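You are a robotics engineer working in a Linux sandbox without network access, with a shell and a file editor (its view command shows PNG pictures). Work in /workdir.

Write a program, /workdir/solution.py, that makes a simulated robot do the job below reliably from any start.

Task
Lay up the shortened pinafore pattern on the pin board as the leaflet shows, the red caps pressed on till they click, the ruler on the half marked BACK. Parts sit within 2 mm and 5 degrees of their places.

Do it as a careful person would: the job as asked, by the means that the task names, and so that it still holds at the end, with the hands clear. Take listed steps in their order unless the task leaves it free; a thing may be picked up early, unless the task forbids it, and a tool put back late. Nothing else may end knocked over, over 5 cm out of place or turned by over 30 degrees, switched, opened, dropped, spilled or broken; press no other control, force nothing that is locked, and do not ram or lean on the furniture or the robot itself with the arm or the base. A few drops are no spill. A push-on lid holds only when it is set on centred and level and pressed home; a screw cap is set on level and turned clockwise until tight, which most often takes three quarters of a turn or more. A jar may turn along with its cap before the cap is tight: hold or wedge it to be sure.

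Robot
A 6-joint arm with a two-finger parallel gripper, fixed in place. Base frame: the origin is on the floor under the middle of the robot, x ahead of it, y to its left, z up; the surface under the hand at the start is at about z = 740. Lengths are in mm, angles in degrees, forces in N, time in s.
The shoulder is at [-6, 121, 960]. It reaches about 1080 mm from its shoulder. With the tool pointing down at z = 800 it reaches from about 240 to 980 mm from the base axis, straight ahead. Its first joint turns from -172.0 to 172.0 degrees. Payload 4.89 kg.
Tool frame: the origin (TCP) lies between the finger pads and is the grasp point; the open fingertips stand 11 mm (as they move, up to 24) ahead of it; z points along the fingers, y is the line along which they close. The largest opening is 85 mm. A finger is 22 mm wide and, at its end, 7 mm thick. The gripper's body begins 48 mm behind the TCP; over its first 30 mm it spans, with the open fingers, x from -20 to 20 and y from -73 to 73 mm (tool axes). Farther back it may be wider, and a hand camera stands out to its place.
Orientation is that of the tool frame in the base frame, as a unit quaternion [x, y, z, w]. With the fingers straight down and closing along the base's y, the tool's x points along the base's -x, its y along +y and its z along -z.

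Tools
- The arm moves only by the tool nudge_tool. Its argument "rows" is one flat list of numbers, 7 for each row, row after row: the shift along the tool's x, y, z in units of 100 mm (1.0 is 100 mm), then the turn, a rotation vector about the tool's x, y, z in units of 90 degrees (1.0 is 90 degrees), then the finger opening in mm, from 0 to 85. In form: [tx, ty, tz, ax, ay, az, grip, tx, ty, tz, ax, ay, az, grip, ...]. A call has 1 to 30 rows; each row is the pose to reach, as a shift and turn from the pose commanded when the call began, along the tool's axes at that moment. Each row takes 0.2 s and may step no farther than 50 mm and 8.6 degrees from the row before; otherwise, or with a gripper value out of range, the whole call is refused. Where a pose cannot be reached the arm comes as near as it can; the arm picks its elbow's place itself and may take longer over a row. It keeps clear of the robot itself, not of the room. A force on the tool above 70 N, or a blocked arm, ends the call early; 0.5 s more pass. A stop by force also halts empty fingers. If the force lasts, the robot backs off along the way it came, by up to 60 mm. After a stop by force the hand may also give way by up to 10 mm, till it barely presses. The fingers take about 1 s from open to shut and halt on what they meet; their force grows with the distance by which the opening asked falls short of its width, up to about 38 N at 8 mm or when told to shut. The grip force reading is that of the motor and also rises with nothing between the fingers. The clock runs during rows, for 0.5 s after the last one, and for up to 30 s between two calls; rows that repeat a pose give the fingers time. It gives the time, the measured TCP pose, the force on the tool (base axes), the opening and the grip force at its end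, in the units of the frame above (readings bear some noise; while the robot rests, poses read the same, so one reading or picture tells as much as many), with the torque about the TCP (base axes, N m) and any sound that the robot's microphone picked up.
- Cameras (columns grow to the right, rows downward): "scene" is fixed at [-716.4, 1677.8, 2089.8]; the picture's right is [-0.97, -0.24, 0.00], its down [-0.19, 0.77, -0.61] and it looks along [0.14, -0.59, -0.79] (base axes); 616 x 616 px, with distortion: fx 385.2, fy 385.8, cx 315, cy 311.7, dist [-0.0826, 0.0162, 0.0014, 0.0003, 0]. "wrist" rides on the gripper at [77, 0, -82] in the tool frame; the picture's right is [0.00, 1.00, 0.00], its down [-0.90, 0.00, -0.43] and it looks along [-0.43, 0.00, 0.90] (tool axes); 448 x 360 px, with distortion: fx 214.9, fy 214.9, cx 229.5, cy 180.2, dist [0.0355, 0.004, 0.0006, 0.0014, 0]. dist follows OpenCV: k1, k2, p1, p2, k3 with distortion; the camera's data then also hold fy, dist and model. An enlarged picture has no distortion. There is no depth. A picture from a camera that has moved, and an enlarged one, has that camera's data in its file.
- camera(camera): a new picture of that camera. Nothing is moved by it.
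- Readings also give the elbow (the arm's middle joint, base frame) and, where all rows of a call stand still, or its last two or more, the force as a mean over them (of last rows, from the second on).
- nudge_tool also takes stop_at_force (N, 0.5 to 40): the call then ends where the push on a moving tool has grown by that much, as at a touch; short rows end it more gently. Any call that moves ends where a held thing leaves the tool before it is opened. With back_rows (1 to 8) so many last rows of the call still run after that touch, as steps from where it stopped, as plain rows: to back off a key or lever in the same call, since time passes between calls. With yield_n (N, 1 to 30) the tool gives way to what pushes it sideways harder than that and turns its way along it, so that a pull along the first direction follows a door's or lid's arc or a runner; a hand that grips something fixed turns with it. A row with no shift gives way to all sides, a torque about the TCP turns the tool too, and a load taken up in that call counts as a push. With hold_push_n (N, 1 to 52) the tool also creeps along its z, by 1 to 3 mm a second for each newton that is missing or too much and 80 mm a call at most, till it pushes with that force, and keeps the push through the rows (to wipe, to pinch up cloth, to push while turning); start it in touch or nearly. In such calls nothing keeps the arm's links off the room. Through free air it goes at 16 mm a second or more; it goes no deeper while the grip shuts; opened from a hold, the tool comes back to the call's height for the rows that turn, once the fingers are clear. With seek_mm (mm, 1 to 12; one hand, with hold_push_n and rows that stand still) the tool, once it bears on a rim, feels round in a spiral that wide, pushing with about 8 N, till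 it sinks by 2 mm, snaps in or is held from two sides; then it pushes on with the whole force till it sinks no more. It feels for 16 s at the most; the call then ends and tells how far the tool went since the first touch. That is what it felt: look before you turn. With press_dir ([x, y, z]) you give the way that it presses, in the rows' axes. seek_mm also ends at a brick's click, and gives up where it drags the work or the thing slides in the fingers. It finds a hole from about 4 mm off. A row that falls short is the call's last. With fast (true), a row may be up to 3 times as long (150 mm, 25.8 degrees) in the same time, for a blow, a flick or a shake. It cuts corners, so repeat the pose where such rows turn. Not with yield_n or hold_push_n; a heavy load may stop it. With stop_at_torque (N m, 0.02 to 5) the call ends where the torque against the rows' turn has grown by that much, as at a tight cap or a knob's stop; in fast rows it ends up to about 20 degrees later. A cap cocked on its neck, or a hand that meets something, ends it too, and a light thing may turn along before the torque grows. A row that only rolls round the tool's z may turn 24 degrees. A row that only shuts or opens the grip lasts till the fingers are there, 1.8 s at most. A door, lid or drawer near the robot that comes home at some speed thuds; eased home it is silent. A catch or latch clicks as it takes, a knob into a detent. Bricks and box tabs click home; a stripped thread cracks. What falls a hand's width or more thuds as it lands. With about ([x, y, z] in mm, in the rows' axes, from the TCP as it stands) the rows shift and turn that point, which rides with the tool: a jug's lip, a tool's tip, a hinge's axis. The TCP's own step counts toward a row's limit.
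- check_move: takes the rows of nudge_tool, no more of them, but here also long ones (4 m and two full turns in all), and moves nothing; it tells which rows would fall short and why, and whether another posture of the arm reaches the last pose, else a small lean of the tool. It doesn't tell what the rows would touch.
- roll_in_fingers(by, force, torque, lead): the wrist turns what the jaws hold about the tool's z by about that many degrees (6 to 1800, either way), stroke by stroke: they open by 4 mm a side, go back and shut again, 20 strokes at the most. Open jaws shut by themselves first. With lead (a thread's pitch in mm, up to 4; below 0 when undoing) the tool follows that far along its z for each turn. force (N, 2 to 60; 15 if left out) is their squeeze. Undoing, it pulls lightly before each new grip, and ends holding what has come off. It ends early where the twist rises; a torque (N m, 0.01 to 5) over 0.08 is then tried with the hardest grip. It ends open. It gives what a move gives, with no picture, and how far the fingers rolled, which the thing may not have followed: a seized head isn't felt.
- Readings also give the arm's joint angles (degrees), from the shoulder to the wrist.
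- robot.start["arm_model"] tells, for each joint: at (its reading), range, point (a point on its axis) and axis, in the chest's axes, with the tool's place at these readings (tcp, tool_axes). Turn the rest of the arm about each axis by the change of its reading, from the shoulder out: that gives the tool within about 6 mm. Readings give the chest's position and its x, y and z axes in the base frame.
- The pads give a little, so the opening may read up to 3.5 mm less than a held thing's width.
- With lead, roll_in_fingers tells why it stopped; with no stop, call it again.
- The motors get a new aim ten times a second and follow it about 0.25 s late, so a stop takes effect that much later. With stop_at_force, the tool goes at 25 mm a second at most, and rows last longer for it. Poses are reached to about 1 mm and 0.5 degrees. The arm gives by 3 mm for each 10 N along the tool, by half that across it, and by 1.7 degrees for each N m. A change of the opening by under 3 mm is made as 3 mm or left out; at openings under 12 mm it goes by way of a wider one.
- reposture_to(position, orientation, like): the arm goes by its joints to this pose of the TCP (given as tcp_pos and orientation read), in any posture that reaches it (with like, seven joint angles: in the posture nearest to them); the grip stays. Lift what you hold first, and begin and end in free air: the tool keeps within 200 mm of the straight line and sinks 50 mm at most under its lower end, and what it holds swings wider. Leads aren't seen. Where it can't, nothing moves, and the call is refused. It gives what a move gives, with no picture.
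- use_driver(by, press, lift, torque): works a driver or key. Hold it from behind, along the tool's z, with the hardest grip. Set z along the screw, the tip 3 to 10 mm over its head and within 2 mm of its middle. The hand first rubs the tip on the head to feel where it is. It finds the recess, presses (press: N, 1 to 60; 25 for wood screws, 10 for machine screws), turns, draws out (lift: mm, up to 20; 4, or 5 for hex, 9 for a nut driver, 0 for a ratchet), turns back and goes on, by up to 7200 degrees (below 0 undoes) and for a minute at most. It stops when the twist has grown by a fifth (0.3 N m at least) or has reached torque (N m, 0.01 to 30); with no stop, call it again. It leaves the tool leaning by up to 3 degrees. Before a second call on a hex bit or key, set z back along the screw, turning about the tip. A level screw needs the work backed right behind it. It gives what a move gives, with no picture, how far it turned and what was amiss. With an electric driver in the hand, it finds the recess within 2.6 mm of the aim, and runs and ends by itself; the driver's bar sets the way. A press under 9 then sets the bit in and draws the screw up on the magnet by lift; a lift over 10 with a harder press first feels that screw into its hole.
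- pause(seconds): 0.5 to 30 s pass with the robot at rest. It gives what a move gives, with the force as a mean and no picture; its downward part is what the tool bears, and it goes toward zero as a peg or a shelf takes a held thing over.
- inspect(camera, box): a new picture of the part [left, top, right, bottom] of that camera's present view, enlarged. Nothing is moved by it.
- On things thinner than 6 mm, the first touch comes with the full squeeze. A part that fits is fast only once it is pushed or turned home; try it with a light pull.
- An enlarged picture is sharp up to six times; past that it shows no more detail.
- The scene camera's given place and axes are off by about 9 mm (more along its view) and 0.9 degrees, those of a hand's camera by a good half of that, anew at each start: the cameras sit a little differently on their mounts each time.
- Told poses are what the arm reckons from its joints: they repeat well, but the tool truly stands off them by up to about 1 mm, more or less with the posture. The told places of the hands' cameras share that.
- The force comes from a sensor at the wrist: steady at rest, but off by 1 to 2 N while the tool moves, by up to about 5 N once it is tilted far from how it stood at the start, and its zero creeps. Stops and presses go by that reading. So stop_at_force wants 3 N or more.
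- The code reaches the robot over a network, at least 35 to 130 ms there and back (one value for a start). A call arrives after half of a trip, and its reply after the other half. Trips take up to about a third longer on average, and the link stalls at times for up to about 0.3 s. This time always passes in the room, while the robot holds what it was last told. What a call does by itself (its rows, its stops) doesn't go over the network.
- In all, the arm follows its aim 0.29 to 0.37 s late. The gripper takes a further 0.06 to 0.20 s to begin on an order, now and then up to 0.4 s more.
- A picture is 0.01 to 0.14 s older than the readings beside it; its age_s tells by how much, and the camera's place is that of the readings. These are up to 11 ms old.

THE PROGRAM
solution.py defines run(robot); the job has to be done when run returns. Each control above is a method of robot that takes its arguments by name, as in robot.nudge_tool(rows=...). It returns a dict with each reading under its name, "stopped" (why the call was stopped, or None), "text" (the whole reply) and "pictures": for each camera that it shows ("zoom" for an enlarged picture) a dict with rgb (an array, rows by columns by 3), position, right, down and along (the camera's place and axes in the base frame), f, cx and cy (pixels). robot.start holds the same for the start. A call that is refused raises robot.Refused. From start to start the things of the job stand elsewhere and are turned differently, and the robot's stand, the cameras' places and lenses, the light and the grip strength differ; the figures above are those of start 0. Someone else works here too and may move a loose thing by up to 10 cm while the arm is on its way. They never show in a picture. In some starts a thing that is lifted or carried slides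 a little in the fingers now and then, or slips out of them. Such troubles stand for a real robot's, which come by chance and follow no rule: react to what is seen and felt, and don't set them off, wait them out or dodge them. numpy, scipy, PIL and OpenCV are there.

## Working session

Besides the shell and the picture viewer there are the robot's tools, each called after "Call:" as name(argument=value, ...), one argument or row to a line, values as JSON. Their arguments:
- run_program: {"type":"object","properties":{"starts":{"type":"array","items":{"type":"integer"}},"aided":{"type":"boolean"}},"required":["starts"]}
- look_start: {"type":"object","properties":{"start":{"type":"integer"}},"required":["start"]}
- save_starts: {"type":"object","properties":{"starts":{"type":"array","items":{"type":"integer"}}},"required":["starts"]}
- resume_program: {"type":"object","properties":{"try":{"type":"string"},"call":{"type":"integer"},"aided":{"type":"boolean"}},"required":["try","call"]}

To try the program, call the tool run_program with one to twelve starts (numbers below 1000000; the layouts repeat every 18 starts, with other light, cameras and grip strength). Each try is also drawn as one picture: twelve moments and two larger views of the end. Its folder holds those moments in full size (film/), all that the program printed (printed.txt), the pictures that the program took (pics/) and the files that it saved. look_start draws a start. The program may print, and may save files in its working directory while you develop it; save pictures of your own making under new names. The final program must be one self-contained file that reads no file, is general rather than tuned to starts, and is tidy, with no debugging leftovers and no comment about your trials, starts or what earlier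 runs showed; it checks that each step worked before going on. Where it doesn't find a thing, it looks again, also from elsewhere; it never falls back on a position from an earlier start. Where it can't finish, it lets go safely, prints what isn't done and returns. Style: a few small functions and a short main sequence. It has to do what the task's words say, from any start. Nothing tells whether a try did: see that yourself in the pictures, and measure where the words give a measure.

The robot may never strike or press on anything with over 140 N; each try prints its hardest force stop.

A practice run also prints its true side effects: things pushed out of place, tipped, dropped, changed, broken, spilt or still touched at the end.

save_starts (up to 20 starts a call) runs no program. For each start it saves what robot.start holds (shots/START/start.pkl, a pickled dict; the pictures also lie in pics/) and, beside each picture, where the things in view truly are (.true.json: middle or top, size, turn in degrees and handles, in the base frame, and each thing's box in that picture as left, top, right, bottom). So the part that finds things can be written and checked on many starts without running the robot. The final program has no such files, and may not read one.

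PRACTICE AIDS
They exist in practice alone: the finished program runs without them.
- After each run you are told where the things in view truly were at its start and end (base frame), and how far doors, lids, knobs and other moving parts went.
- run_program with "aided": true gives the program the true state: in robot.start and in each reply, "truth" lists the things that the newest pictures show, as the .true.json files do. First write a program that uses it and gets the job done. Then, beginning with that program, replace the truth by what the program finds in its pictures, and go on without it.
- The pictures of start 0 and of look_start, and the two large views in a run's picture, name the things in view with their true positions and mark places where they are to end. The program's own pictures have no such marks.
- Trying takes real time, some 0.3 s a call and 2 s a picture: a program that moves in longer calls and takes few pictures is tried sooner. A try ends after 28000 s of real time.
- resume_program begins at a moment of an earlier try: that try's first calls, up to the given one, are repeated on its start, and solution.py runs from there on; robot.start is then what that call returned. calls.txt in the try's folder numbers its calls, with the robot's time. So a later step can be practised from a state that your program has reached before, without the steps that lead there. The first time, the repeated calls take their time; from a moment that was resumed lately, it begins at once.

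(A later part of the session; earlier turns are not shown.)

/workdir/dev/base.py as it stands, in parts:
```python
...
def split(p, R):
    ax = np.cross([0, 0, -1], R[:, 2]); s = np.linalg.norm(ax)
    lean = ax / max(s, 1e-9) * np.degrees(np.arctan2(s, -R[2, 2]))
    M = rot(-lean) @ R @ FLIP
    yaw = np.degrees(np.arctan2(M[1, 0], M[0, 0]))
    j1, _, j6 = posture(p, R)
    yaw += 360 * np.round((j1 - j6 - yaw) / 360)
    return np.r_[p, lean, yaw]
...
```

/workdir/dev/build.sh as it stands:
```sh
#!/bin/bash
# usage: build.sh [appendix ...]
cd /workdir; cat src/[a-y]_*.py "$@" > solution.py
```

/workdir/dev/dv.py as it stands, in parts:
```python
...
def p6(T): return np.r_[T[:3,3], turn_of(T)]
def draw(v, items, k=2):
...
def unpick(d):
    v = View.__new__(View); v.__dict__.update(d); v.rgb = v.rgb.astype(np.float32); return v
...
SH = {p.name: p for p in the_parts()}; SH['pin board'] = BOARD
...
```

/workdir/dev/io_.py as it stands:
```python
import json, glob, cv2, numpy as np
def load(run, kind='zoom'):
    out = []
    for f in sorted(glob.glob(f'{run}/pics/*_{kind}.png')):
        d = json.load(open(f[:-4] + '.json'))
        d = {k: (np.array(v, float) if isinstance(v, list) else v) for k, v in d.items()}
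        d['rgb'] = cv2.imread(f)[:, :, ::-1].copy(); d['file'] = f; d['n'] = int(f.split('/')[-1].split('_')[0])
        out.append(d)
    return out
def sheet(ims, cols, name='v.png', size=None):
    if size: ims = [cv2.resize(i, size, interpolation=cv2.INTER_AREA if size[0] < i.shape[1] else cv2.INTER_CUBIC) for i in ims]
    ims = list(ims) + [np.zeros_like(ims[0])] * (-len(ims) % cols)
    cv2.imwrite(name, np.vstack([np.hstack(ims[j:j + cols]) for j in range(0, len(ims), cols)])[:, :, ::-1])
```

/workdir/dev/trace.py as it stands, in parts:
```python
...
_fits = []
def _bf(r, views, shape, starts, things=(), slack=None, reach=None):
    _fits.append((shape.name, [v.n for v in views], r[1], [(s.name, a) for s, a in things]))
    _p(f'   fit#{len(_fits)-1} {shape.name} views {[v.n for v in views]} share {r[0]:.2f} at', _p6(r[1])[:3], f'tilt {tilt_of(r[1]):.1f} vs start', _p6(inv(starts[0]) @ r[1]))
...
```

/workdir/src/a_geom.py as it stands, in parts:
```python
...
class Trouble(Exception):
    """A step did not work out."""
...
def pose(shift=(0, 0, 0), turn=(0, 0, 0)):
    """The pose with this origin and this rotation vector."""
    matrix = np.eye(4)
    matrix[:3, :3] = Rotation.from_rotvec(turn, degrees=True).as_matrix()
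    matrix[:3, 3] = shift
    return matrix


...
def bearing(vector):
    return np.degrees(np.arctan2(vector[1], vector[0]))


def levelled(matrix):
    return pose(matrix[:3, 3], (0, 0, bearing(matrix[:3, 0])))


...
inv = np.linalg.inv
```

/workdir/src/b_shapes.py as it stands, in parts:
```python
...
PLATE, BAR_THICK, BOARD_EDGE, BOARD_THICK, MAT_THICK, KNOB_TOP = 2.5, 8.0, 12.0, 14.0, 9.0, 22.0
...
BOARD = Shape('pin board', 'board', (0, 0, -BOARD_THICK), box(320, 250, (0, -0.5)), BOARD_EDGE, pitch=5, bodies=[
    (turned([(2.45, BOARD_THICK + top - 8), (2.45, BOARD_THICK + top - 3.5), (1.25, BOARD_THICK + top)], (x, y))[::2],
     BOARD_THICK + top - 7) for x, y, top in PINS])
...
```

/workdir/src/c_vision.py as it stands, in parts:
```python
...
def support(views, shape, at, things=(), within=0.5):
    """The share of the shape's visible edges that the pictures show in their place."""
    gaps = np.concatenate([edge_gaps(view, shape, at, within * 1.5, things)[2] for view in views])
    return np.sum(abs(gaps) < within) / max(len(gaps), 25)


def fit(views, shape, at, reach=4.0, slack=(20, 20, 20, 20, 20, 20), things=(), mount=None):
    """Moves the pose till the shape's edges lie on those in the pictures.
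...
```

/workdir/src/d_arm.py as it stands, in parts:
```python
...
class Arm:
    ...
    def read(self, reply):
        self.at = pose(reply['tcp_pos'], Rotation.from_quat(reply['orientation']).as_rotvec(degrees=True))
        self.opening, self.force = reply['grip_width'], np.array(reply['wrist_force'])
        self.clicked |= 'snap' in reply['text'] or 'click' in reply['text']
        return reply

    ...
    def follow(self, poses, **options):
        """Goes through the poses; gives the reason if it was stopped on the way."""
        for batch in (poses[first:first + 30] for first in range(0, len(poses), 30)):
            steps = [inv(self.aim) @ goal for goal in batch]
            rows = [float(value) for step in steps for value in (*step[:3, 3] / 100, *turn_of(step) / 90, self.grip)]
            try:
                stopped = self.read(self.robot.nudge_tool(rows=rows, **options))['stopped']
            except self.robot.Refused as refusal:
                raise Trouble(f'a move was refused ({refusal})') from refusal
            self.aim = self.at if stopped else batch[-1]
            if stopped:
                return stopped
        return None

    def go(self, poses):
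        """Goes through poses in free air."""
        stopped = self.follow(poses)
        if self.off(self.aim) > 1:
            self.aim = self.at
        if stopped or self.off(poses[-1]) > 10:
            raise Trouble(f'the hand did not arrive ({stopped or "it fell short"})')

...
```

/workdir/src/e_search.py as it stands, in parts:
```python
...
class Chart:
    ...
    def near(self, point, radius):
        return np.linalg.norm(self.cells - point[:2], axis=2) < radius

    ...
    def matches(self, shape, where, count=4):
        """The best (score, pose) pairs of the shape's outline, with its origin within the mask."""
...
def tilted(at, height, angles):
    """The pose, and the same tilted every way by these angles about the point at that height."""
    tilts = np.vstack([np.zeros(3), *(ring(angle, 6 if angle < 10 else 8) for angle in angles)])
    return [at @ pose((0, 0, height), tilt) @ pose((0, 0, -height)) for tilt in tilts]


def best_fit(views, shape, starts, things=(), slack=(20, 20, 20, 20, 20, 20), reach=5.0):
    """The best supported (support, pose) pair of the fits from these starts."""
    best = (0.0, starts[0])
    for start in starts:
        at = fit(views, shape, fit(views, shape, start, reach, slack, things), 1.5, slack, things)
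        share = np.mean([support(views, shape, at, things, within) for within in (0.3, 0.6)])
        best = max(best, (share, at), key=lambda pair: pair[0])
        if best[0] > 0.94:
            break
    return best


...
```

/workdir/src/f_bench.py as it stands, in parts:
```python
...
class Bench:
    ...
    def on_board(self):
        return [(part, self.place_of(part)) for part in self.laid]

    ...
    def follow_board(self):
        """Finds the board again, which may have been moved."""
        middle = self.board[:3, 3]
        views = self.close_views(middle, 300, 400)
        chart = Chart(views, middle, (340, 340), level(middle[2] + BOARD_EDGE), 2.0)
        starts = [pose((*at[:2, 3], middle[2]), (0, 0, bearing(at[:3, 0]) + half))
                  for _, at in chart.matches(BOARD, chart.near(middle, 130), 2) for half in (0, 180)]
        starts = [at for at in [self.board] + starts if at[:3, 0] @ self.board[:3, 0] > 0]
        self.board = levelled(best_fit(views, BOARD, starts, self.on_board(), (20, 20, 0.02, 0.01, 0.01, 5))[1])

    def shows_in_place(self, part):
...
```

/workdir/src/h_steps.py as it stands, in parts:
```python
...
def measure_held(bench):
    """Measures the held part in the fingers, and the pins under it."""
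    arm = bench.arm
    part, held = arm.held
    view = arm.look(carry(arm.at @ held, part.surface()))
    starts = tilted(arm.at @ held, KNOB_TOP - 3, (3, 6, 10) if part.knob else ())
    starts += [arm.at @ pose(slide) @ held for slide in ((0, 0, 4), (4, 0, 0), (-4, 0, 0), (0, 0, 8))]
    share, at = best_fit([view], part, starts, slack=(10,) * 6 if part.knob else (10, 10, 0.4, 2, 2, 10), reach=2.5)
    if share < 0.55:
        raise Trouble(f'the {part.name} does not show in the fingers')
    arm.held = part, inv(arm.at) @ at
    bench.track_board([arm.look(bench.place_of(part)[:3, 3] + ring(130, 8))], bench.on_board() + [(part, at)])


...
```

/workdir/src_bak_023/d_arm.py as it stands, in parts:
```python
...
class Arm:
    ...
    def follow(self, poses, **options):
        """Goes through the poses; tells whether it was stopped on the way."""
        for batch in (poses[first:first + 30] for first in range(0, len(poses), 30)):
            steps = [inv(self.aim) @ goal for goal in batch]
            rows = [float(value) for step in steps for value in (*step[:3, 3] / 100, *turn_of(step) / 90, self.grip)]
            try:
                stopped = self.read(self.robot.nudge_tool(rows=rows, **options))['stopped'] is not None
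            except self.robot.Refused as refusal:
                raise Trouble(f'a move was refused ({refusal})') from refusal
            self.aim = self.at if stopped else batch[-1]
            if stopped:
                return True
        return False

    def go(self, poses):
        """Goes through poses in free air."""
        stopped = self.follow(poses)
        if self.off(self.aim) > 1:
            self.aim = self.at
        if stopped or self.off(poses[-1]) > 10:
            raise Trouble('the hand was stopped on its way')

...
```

```bash
cd /workdir && python - <<'E'
import glob,json,cv2,numpy as np
fs=sorted(glob.glob('runs/024_start123/pics/*_zoom.png'))
sel=[]
for f in fs:
    j=json.load(open(f[:-3]+'json'))
    n=int(f.split('/')[-1][:3])
    if n>560: print(n, j['position'], round(j['f']), np.round(j['along'],2))
E
```

```text
567 [644.1, 578.8, 940.8] 1019 [ 0.28  0.32 -0.91]
570 [561.6, 651.0, 940.5] 1019 [ 0.28  0.32 -0.9 ]
576 [560.0, 600.1, 894.1] 1072 [ 0.35  0.25 -0.9 ]
585 [534.9, 270.4, 916.2] 1072 [ 0.42  0.11 -0.9 ]
587 [534.9, 270.4, 916.2] 246 [ 0.42  0.11 -0.9 ]
592 [530.2, 267.9, 918.6] 1072 [ 0.44  0.12 -0.89]
594 [530.2, 267.9, 918.6] 251 [ 0.44  0.12 -0.89]
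603 [527.7, 268.0, 916.4] 1078 [ 0.45  0.12 -0.88]
605 [527.7, 268.0, 916.4] 253 [ 0.45  0.12 -0.88]
616 [527.7, 267.5, 915.2] 1071 [ 0.46  0.13 -0.88]
618 [527.7, 267.5, 915.2] 253 [ 0.46  0.13 -0.88]
634 [604.6, 226.0, 1142.4] 305 [ 0.38  0.2  -0.9 ]
638 [553.5, 323.3, 1142.8] 299 [ 0.38  0.2  -0.9 ]
641 [603.0, 223.9, 961.2] 545 [ 0.38  0.2  -0.9 ]
644 [552.0, 321.3, 961.0] 545 [ 0.38  0.2  -0.9 ]
647 [604.8, 11.5, 938.1] 817 [ 0.42  0.05 -0.9 ]
650 [593.2, 120.3, 938.7] 817 [ 0.42  0.05 -0.9 ]
655 [556.3, 73.1, 893.7] 1072 [ 0.43 -0.01 -0.9 ]
663 [535.3, 272.0, 916.9] 1072 [ 0.41  0.11 -0.9 ]
665 [535.3, 272.0, 916.9] 246 [ 0.41  0.11 -0.9 ]
669 [528.9, 268.6, 917.4] 1071 [ 0.45  0.12 -0.88]
671 [528.9, 268.6, 917.4] 253 [ 0.45  0.12 -0.88]
681 [526.1, 267.7, 915.3] 1071 [ 0.48  0.13 -0.87]
683 [526.1, 267.7, 915.4] 257 [ 0.48  0.13 -0.87]
691 [526.4, 267.5, 915.0] 1071 [ 0.48  0.13 -0.87]
693 [526.4, 267.5, 915.0] 256 [ 0.48  0.13 -0.87]
709 [603.3, 226.9, 1142.2] 305 [ 0.38  0.2  -0.9 ]
712 [552.8, 322.8, 1142.6] 298 [ 0.38  0.21 -0.9 ]
715 [602.0, 224.5, 960.5] 546 [ 0.38  0.21 -0.9 ]
718 [550.2, 321.2, 961.2] 549 [ 0.38  0.2  -0.9 ]
721 [604.7, 10.8, 938.5] 808 [ 0.43  0.05 -0.9 ]
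724 [591.4, 120.6, 938.5] 817 [ 0.43  0.05 -0.9 ]
731 [555.2, 79.0, 892.9] 1073 [ 0.43 -0.05 -0.9 ]
740 [533.4, 270.5, 915.4] 1071 [ 0.43  0.11 -0.9 ]
742 [533.4, 270.5, 915.4] 246 [ 0.43  0.11 -0.9 ]
745 [528.2, 267.8, 916.5] 1078 [ 0.45  0.12 -0.88]
747 [528.2, 267.8, 916.5] 252 [ 0.45  0.12 -0.88]
756 [525.9, 267.2, 914.3] 1071 [ 0.47  0.13 -0.87]
758 [525.9, 267.2, 914.3] 255 [ 0.47  0.13 -0.87]
767 [602.6, 225.9, 959.8] 545 [ 0.38  0.2  -0.9 ]
770 [551.3, 321.9, 961.8] 552 [ 0.38  0.2  -0.9 ]
779 [664.0, -109.3, 940.8] 327 [ 0.42 -0.04 -0.9 ]
782 [674.1, -0.2, 941.1] 326 [ 0.43 -0.04 -0.9 ]
789 [705.1, 21.2, 896.9] 446 [ 0.   -0.44 -0.9 ]
799 [597.0, 302.4, 921.8] 367 [ 0.17 -0.39 -0.91]
801 [597.0, 302.4, 921.8] 258 [ 0.17 -0.39 -0.91]
812 [613.0, 166.9, 952.0] 336 [ 0.4   0.16 -0.9 ]
815 [571.2, 268.7, 951.8] 337 [ 0.4   0.16 -0.9 ]
```

```bash
cd /workdir && python - <<'E'
import cv2,numpy as np
ims=[cv2.resize(cv2.imread(f'runs/024_start123/pics/{n}_zoom.png'),(336,270)) for n in (576,585,592,603,655,663,669,691,731,740,745,756)]
cv2.imwrite('v.png',np.vstack([np.hstack(ims[i:i+4]) for i in (0,4,8)]))
E
```

```text
(no output)
```

View /workdir/v.png

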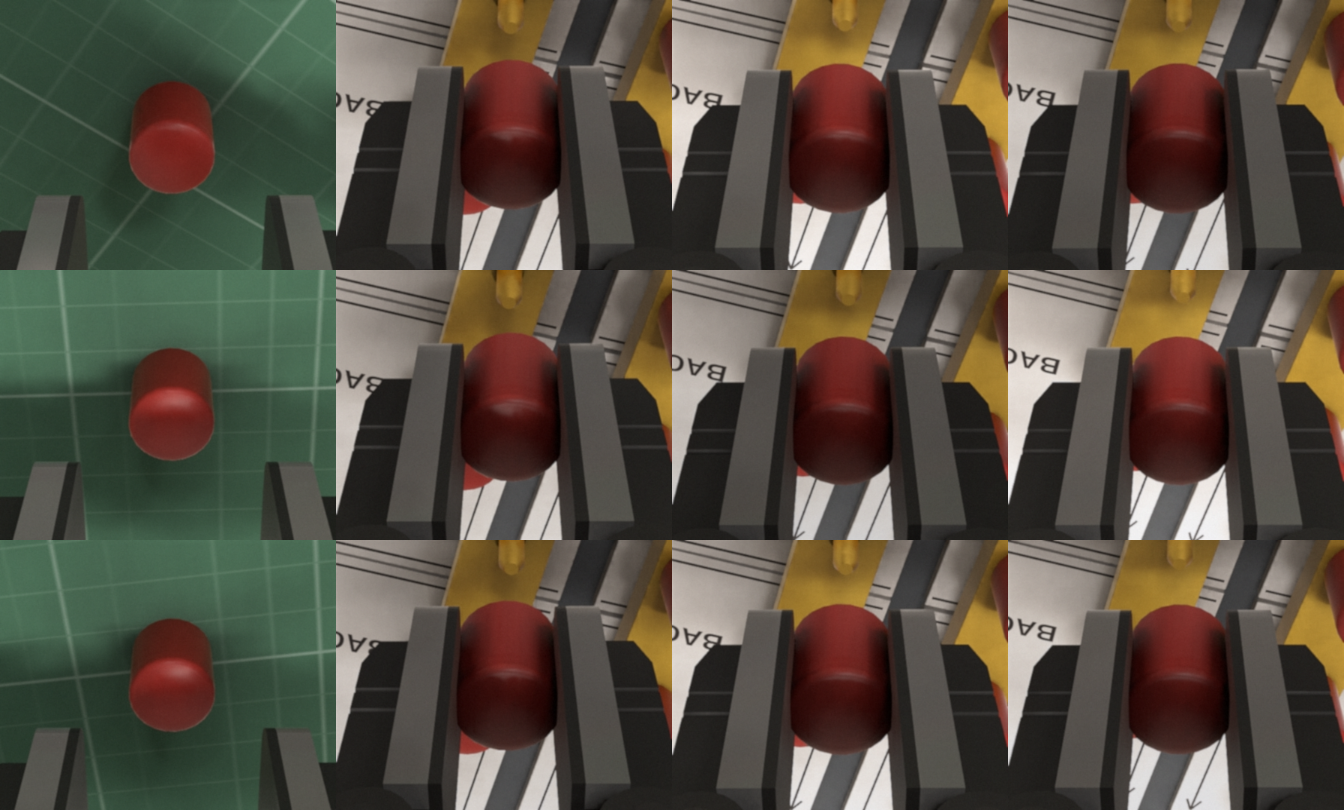

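```bash
cd /workdir && python - <<'E'
import re,glob,numpy as np
np.set_printoptions(precision=2,suppress=True,linewidth=170)
rows=[]
for d in sorted(glob.glob('runs/02[13]_start*')):
    first=False; lean=0
    for l in open(d+'/trace.txt'):
        m=re.search(r'pick (.*) at .* lean (\d+) w (\S+)',l)
        if m: first=0; lean=int(m.group(2)); w=m.group(3)
        m=re.search(r'fit#(\d+) (.*) views \[(\d+)\] share (\S+) at \[(.*?)\] tilt (\S+) vs start \[(.*)\]',l)
        if m:
            v=np.array(m.group(7).split(),float)
            rows.append((d[5:],int(m.group(1)),m.group(2),first,lean,w,float(m.group(4)),v)); first+=1
for kind in ('cap','bar'):
    R=[r for r in rows if r[2].endswith(kind)]
    for k in (0,1):
        A=np.array([r[7] for r in R if min(r[3],1)==k]); print(kind,k,len(A),'median',np.median(A,0),'mad',1.48*np.median(abs(A-np.median(A,0)),0), 'share pct', np.percentile([r[6] for r in R if min(r[3],1)==k],[5,25,50]))
    for r in R:
        if np.linalg.norm(r[7][:3])>1.7 or np.linalg.norm(r[7][3:5])>4: print('  ',*r)
print('knobs')
for r in rows:
    if not r[2].endswith(('cap','bar')) and (abs(r[7][2])>1.8 or np.linalg.norm(r[7][:2])>2.5): print('  ',*r)
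E
```

```text
cap 0 95 median [ 0.31  0.37 -0.17  0.02 -1.46  0.03] mad [0.36 0.61 0.07 0.31 0.77 0.33] share pct [0.96 1.   1.  ]
cap 1 22 median [ 0.    0.01 -0.04  0.06 -0.21  0.21] mad [0.4  0.29 0.04 0.19 0.36 0.46] share pct [0.97 0.98 1.  ]
   021_start29 65 back skirt cap 0 10 16.0/28.0 0.98 [ 2.86  0.03 -3.48  0.06  1.13 -0.04]
   021_start33 54 front skirt cap 0 0 16.0/28.0 0.99 [ 0.25  2.2  -0.18 -0.42 -0.95 -0.7 ]
   021_start35 54 front skirt cap 0 0 16.0/28.0 1.0 [ 1.12  1.29 -0.2  -0.12 -0.42  3.72]
   023_start46 61 back bodice cap 0 0 16.0/28.0 1.0 [ 0.27  1.68 -0.16 -0.59 -1.18 -3.29]
   023_start47 61 back skirt cap 0 10 16.0/28.0 0.98 [ 3.36  0.58 -3.42  0.48  1.41  0.04]
bar 0 49 median [ 0.51  0.5  -0.47  0.11  0.65  0.21] mad [0.78 0.62 0.33 0.64 0.99 0.34] share pct [0.92 0.97 0.98]
bar 1 30 median [ 0.16 -0.04 -0.17  0.   -0.14  0.01] mad [0.3  0.25 0.24 0.22 0.42 0.21] share pct [0.91 0.96 0.98]
   021_start33 35 front joining bar 0 0 18/30 0.94 [-1.09  1.71  0.07 -0.06 -0.09  0.11]
   021_start35 33 front joining bar 0 0 56/68 1.0 [ 0.87  1.32 -0.69  0.57  3.83  0.53]
   021_start35 40 back joining bar 0 0 56/68 0.96 [ 2.    1.13 -0.58  0.67  2.08  0.55]
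   023_start37 37 front joining bar 0 0 56/68 0.99 [ 2.2   1.18 -0.61  0.75  0.76  0.3 ]
   023_start37 46 back joining bar 0 10 56/68 0.91 [ 1.75  1.13 -0.23  0.51  0.31  0.91]
   023_start40 36 front joining bar 0 0 56/68 0.99 [ 1.23  1.45 -0.63  0.36  1.32  0.46]
   023_start41 32 front joining bar 0 0 56/68 0.99 [ 0.38  0.09 -0.77  0.55  6.28  0.51]
   023_start43 39 front joining bar 0 0 56/68 0.98 [ 1.84  0.96 -0.69  1.28  1.81  0.8 ]
   023_start43 48 back joining bar 0 0 56/68 0.96 [ 0.75  1.73 -0.65  0.22 -0.07  0.33]
   023_start49 40 back joining bar 0 0 56/68 0.9 [ 1.9   1.02 -2.94  0.19 -0.95 -0.08]
   023_start50 42 back joining bar 0 0 56/68 0.99 [ 1.22  1.09 -0.69  0.7   1.36  0.21]
   023_start52 40 back joining bar 0 0 56/68 0.94 [ 0.52  1.68 -0.06  1.05  0.89  0.38]
knobs
   021_start33 18 back skirt 0 0 15/27 0.95 [-2.1   1.54 -0.    0.06 -0.1  -0.32]
   023_start38 5 front bodice 0 0 15/27 0.94 [ 0.14 -0.36  3.82 -4.78 -2.27 -0.33]
   023_start38 28 back skirt 0 0 15/27 0.99 [ -2.25  -4.45   0.36 -12.99   5.97   3.09]
   023_start38 37 front side strip 1 20 15/27 0.5 [-4.3   0.18  1.34 21.47  3.74  8.25]
   023_start43 15 front skirt 2 0 15/27 0.97 [ 0.55  2.78  0.52  8.87 -2.61 -0.18]
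```

```bash
cd /workdir && python - <<'E'
exec(open('dev/dv.py').read())
import re
cap=SH['back skirt cap']
ims=[]
for run,fi in (('023_start47',61),('021_start29',65),('023_start47',56)):
    d=pickle.load(open(f'runs/{run}/trace.pkl','rb'))
    n,vs,at,th=d['fits'][fi]; v=unpick(d['views'][vs[0]])
    l=[l for l in open(f'runs/{run}/trace.txt') if f'fit#{fi} ' in l][0]
    dv=np.array(re.search(r'vs start \[(.*)\]',l).group(1).split(),float)
    st=at@inv(pose(dv[:3],dv[3:]))
    print(run,fi,'start in tool',p6(inv(v.tool)@st))
    for slide in ((0,0,0),(0,0,4),(4,0,0),(-4,0,0),(0,0,8)):
        s=v.tool@pose(slide)@inv(v.tool)@st
        sh,a=best_fit([v],cap,[s],slack=(10,10,0.4,2,2,10),reach=2.5)
        print('  ',slide,round(sh,2),p6(inv(st)@a))
        if slide in((0,0,0),(0,0,4)): ims.append(draw(v,[(cap,a)],1))
sheet(ims,2,'v.png',(448,358))
E
head -c 700 $(ls shots/0/pics/*wrist.true.json | head -1)
```

```text
023_start47 61 start in tool [   1.29   -0.09   28.66   -0.07 -169.8     0.16]
   (0, 0, 0) 1.0 [ 0.5   0.49 -0.32 -0.19 -1.32 -0.05]
   (0, 0, 4) 0.98 [ 3.36  0.58 -3.42  0.49  1.41  0.04]
   (4, 0, 0) 1.0 [ 1.08  0.51 -0.99  0.12 -0.91 -0.09]
   (-4, 0, 0) 0.62 [ 0.04 -1.83  0.63 -0.38  0.07 -0.39]
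   (0, 0, 8) 0.14 [ 2.52  1.13 -7.88  0.05 -0.02 -0.01]
021_start29 65 start in tool [   1.92    0.35   28.27    0.18 -169.93   -0.03]
   (0, 0, 0) 0.9 [ 0.06 -0.17 -0.47 -0.22 -1.2   0.11]
   (0, 0, 4) 1.0 [ 2.87  0.03 -3.49  0.06  1.13 -0.04]
   (4, 0, 0) 0.44 [-5.29 -0.93 -0.7   0.22  0.16  0.27]
   (-4, 0, 0) 0.38 [ 4.85 -2.37  0.71 -1.15  0.04  2.13]
   (0, 0, 8) 0.41 [ 1.01 -1.16 -7.87 -0.38  0.13 -0.73]
023_start47 56 start in tool [  0.53   0.52  27.53   0.31 179.89  -0.05]
   (0, 0, 0) 1.0 [ 0.28 -0.22 -0.19  0.33 -1.96 -0.08]
   (0, 0, 4) 1.0 [ 2.22 -0.1  -3.6   0.46  3.29  0.09]
   (4, 0, 0) 1.0 [ 0.13 -0.26 -0.09  0.19 -1.27 -0.04]
   (-4, 0, 0) 0.4 [ 3.53 -1.36  0.02 -0.05  0.35  0.8 ]
   (0, 0, 8) 0.34 [-0.49 -1.57 -7.99 -0.27  0.16  0.15]
{"time_s": 0.0, "things": [{"name": "pin board", "centre": [613.0, 175.0, 767.0], "size": [320.0, 250.0, 37.0], "yaw": -4.0, "tilt": 0, "foot_top_z": [749.0, 786.0], "box": [28, 124, 198, 284]}, {"name": "back bodice template", "centre": [711.0, -22.0, 760.0], "size": [74.0, 131.0, 22.0], "yaw": -94.0, "tilt": 0, "foot_top_z": [749.0, 771.0], "box": [11, 227, 67, 280]}, {"name": "back skirt template", "centre": [425.0, -125.0, 756.0], "size": [114.0, 85.0, 22.0], "yaw": 178.0, "tilt": 5, "foot_top_z": [740.0, 772.0]}, {"name": "back side strip", "centre": [703.0, -96.0, 760.0], "size": [78.0, 149.0, 22.0], "yaw": -112.0, "tilt": 0, "foot_top_z": [749.0, 771.0], "box": [-3, 230, 27, 280]}, {"
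```

View /workdir/v.png

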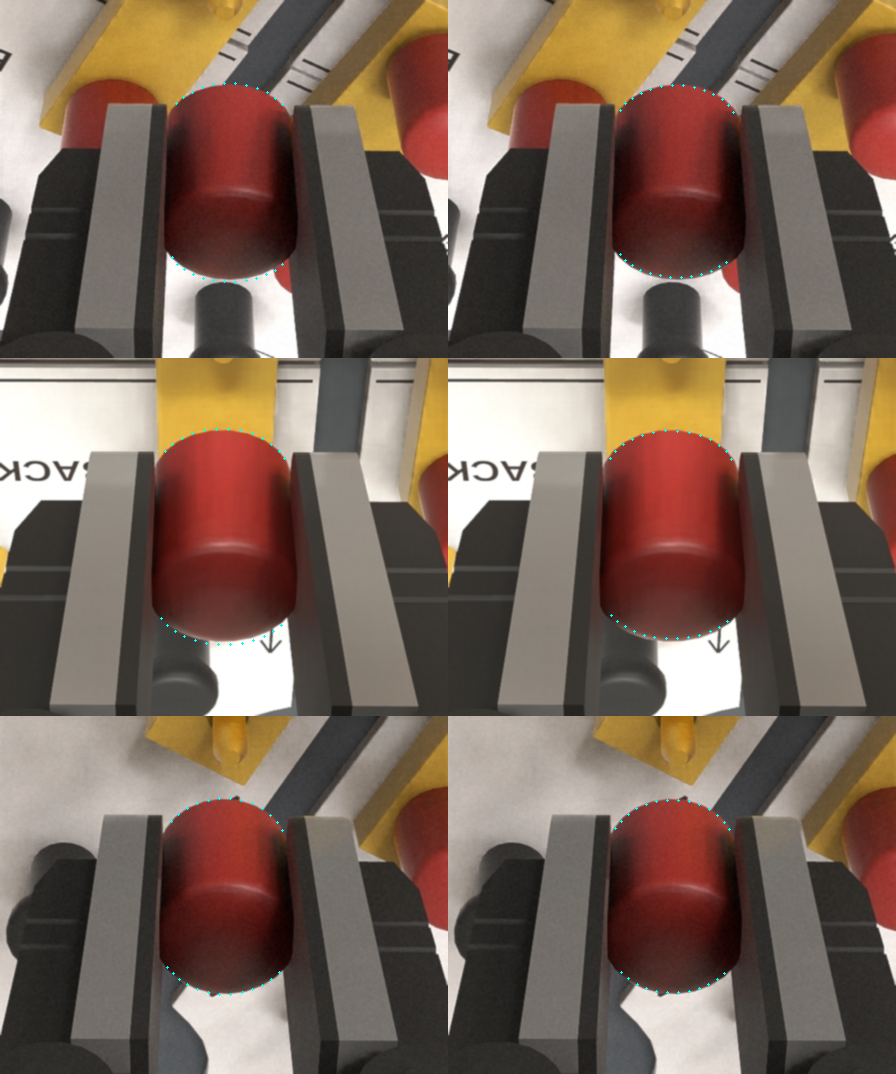

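```bash
cd /workdir && python - <<'E'
import glob,json,cv2,numpy as np
fs=sorted(glob.glob('runs/024_start116/pics/*_zoom.png'))
L=[]
for f in fs:
    j=json.load(open(f[:-3]+'json'))
    n=int(f.split('/')[-1][:3])
    if 300<n<400: print(n, j['position'], round(j['f']), np.round(j['along'],2)); L.append(f)
ims=[cv2.putText(cv2.resize(cv2.imread(f),(280,225)),f.split('/')[-1][:3],(4,16),0,0.5,(0,255,255)) for f in L[:20]]
while len(ims)%5: ims.append(ims[0]*0)
cv2.imwrite('v.png',np.vstack([np.hstack(ims[i:i+5]) for i in range(0,len(ims),5)]))
E
```

```text
304 [705.2, 79.5, 897.3] 435 [-0.01 -0.43 -0.9 ]
314 [605.3, 280.1, 918.8] 353 [ 0.16 -0.4  -0.9 ]
316 [605.3, 280.1, 918.8] 261 [ 0.16 -0.4  -0.9 ]
326 [619.2, 144.6, 950.6] 337 [ 0.4   0.14 -0.9 ]
329 [582.0, 248.2, 950.6] 337 [ 0.4   0.14 -0.9 ]
332 [339.3, -88.5, 931.3] 524 [ 0.42 -0.05 -0.9 ]
335 [353.8, 18.9, 931.8] 521 [ 0.43 -0.05 -0.9 ]
343 [382.7, 34.6, 880.0] 978 [-0.01 -0.41 -0.91]
351 [624.4, 254.8, 911.8] 805 [ 0.    0.43 -0.9 ]
357 [603.4, 227.3, 1142.2] 306 [ 0.38  0.2  -0.9 ]
360 [552.0, 324.4, 1142.1] 301 [ 0.38  0.2  -0.9 ]
363 [622.2, 265.4, 951.9] 550 [ 0.37  0.22 -0.9 ]
366 [566.6, 360.4, 952.1] 557 [ 0.37  0.22 -0.9 ]
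369 [622.1, 266.1, 954.6] 591 [ 0.37  0.22 -0.9 ]
372 [566.7, 361.5, 954.6] 595 [ 0.37  0.22 -0.9 ]
376 [435.4, 642.8, 932.3] 573 [ 0.19  0.39 -0.9 ]
379 [338.0, 691.1, 932.0] 574 [ 0.19  0.39 -0.9 ]
385 [410.9, 622.9, 885.2] 919 [-0.04  0.43 -0.9 ]
394 [549.3, 331.4, 917.9] 808 [ 0.43  0.   -0.9 ]
397 [549.3, 331.4, 917.9] 253 [ 0.43  0.   -0.9 ]
```

View /workdir/v.png

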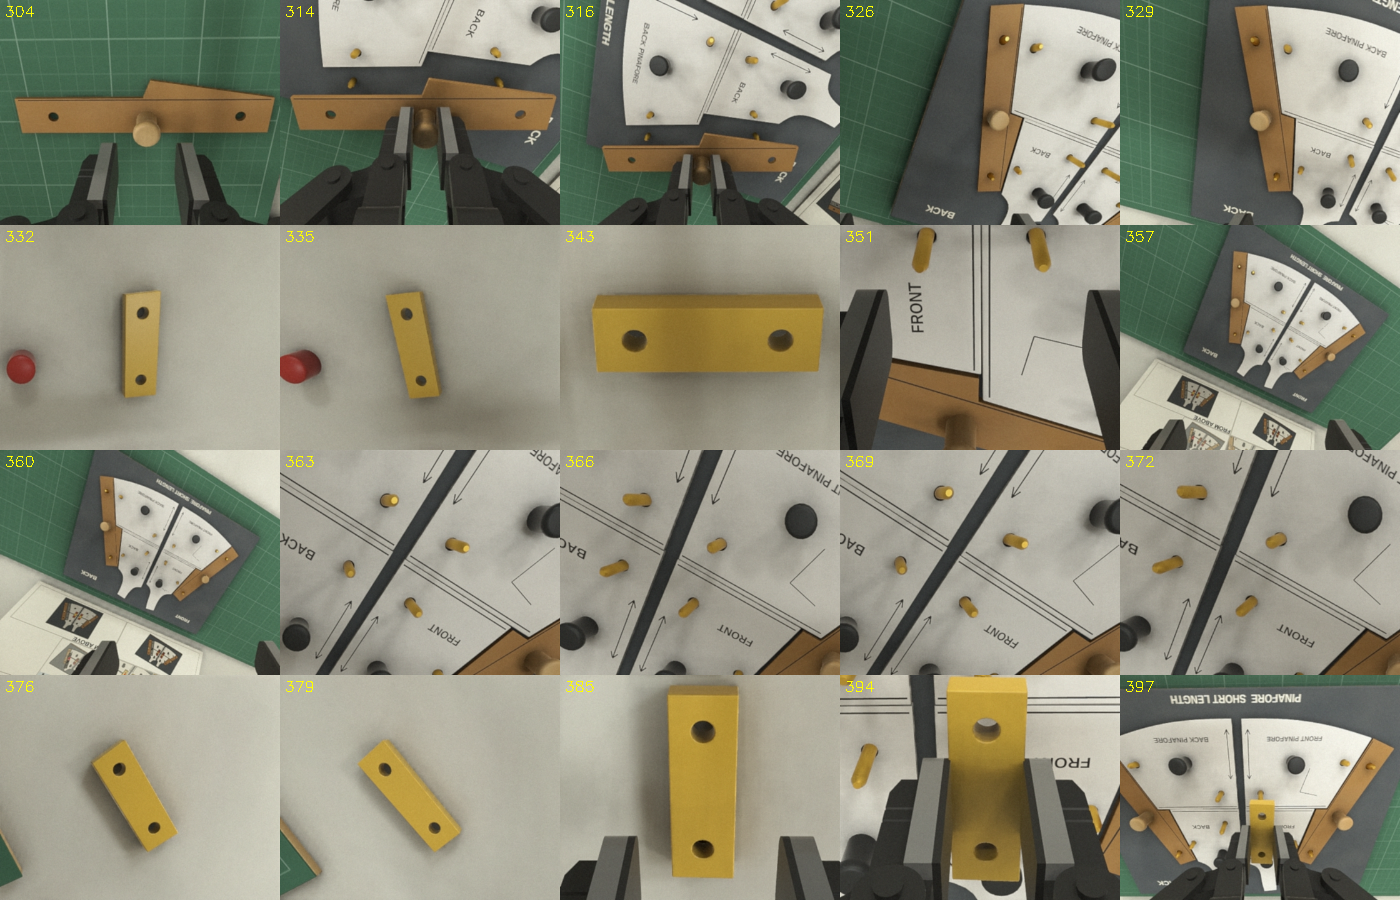

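```bash
cd /workdir && python - <<'E'
def sub(f, a, b):
    s = open(f).read()
    assert s.count(a) == 1, (f, a, s.count(a))
    open(f, 'w').write(s.replace(a, b))
sub('src/d_arm.py', '''        """Goes through the poses; gives the reason if it was stopped on the way."""''',
    '''        """Goes through the poses; tells whether it was stopped on the way."""''')
sub('src/d_arm.py', """            if stopped:
                return stopped
        return None
""", """            if stopped and self.held and 'left the tool' in stopped:
                raise Trouble(f'the {self.held[0].name} slipped out of the fingers')
            if stopped:
                return True
        return False
""")
sub('src/d_arm.py', """            raise Trouble(f'the hand did not arrive ({stopped or "it fell short"})')""",
    """            raise Trouble('the hand was stopped on its way')""")
sub('src/e_search.py', '''def best_fit(views, shape, starts, things=(), slack=(20, 20, 20, 20, 20, 20), reach=5.0):
    """The best supported (support, pose) pair of the fits from these starts."""
    best = (0.0, starts[0])
    for start in starts:
        at = fit(views, shape, fit(views, shape, start, reach, slack, things), 1.5, slack, things)
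''', '''def best_fit(views, shape, guesses, things=(), slack=(20, 20, 20, 20, 20, 20), reach=5.0, enough=0.94):
    """The best (support, pose) pair of the fits from these guesses, or the first with enough support."""
    best = (0.0, guesses[0])
    for guess in guesses:
        at = fit(views, shape, fit(views, shape, guess, reach, slack, things), 1.5, slack, things)
''')
sub('src/e_search.py', "        if best[0] > 0.94:", "        if best[0] > enough:")
sub('src/h_steps.py', '''    """Measures the held part in the fingers, and the pins under it."""
''', '''    """Measures the held part in the fingers, and the pins under it.

    One picture hardly tells how far off a bar or cap is, so it counts as having slid only if nothing else fits.
    """
''')
sub('src/h_steps.py', '''    starts = tilted(arm.at @ held, KNOB_TOP - 3, (3, 6, 10) if part.knob else ())
    starts += [arm.at @ pose(slide) @ held for slide in ((0, 0, 4), (4, 0, 0), (-4, 0, 0), (0, 0, 8))]
    share, at = best_fit([view], part, starts, slack=(10,) * 6 if part.knob else (10, 10, 0.4, 2, 2, 10), reach=2.5)
''', '''    guesses = tilted(arm.at @ held, KNOB_TOP - 3, (3, 6, 10) if part.knob else ())
    guesses += [arm.at @ pose(slide) @ held for slide in ((0, 0, 4), (4, 0, 0), (-4, 0, 0), (0, 0, 8))]
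    slack, enough = ((10,) * 6, 0.94) if part.knob else ((10, 10, 0.4, 2, 2, 10), 0.72)
    share, at = best_fit([view], part, guesses, slack=slack, reach=2.5, enough=enough)
''')
sub('src/f_bench.py', '''        starts = [pose((*at[:2, 3], middle[2]), (0, 0, bearing(at[:3, 0]) + half))
                  for _, at in chart.matches(BOARD, chart.near(middle, 130), 2) for half in (0, 180)]
        starts = [at for at in [self.board] + starts if at[:3, 0] @ self.board[:3, 0] > 0]
        self.board = levelled(best_fit(views, BOARD, starts, self.on_board(), (20, 20, 0.02, 0.01, 0.01, 5))[1])
''', '''        guesses = [pose((*at[:2, 3], middle[2]), (0, 0, bearing(at[:3, 0]) + half))
                   for _, at in chart.matches(BOARD, chart.near(middle, 130), 2) for half in (0, 180)]
        guesses = [at for at in [self.board] + guesses if at[:3, 0] @ self.board[:3, 0] > 0]
        self.board = levelled(best_fit(views, BOARD, guesses, self.on_board(), (20, 20, 0.02, 0.01, 0.01, 5))[1])
''')
sub('dev/trace.py', "things=(), slack=None, reach=None):", "things=(), slack=None, reach=None, enough=None):")
E
python - <<'E'
exec(open('/workdir/dev/dv.py').read())
import re
res=[]
for f in sorted(glob.glob('/workdir/runs/02[13]_start*/trace.txt')):
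    d=pickle.load(open(f[:-3]+'pkl','rb'))
    for l in open(f):
        m=re.search(r'fit#(\d+) (.*(?:bar|cap)) views \[(\d+)\] share (\S+) at \[(.*?)\] tilt (\S+) vs start \[(.*)\]',l)
        if not m: continue
        n,vs,at,th=d['fits'][int(m.group(1))]; v=unpick(d['views'][vs[0]])
        dv=np.array(m.group(7).split(),float); st=at@inv(pose(dv[:3],dv[3:]))
        sh,a=best_fit([v],SH[n],[st],slack=(10,10,0.4,2,2,10),reach=2.5)
        res.append(sh)
        if sh<0.9 or np.linalg.norm((a-at)[:3,3])>0.5: print(f.split('/')[-2],m.group(1),n,round(sh,2),m.group(4),p6(inv(st)@a),dv)
print(len(res),np.percentile(res,[0,1,5,25]))
E
```

```text
021_start29 45 back joining bar 0.89 0.89 [0.15 0.42 0.01 0.16 0.18 0.16] [0.17 0.42 0.   0.14 0.19 0.14]
021_start29 65 back skirt cap 0.9 0.98 [ 0.06 -0.17 -0.47 -0.22 -1.2   0.11] [ 2.86  0.03 -3.48  0.06  1.13 -0.04]
023_start47 61 back skirt cap 1.0 0.98 [ 0.5   0.49 -0.32 -0.19 -1.32 -0.05] [ 3.36  0.58 -3.42  0.48  1.41  0.04]
023_start49 40 back joining bar 0.87 0.90 [-0.84  1.58  0.25  0.91  1.5   0.46] [ 1.9   1.02 -2.94  0.19 -0.95 -0.08]
196 [0.87 0.9  0.94 0.98]
```

```bash
cd /workdir && dev/build.sh dev/trace.py
```

```text
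(no output)
```

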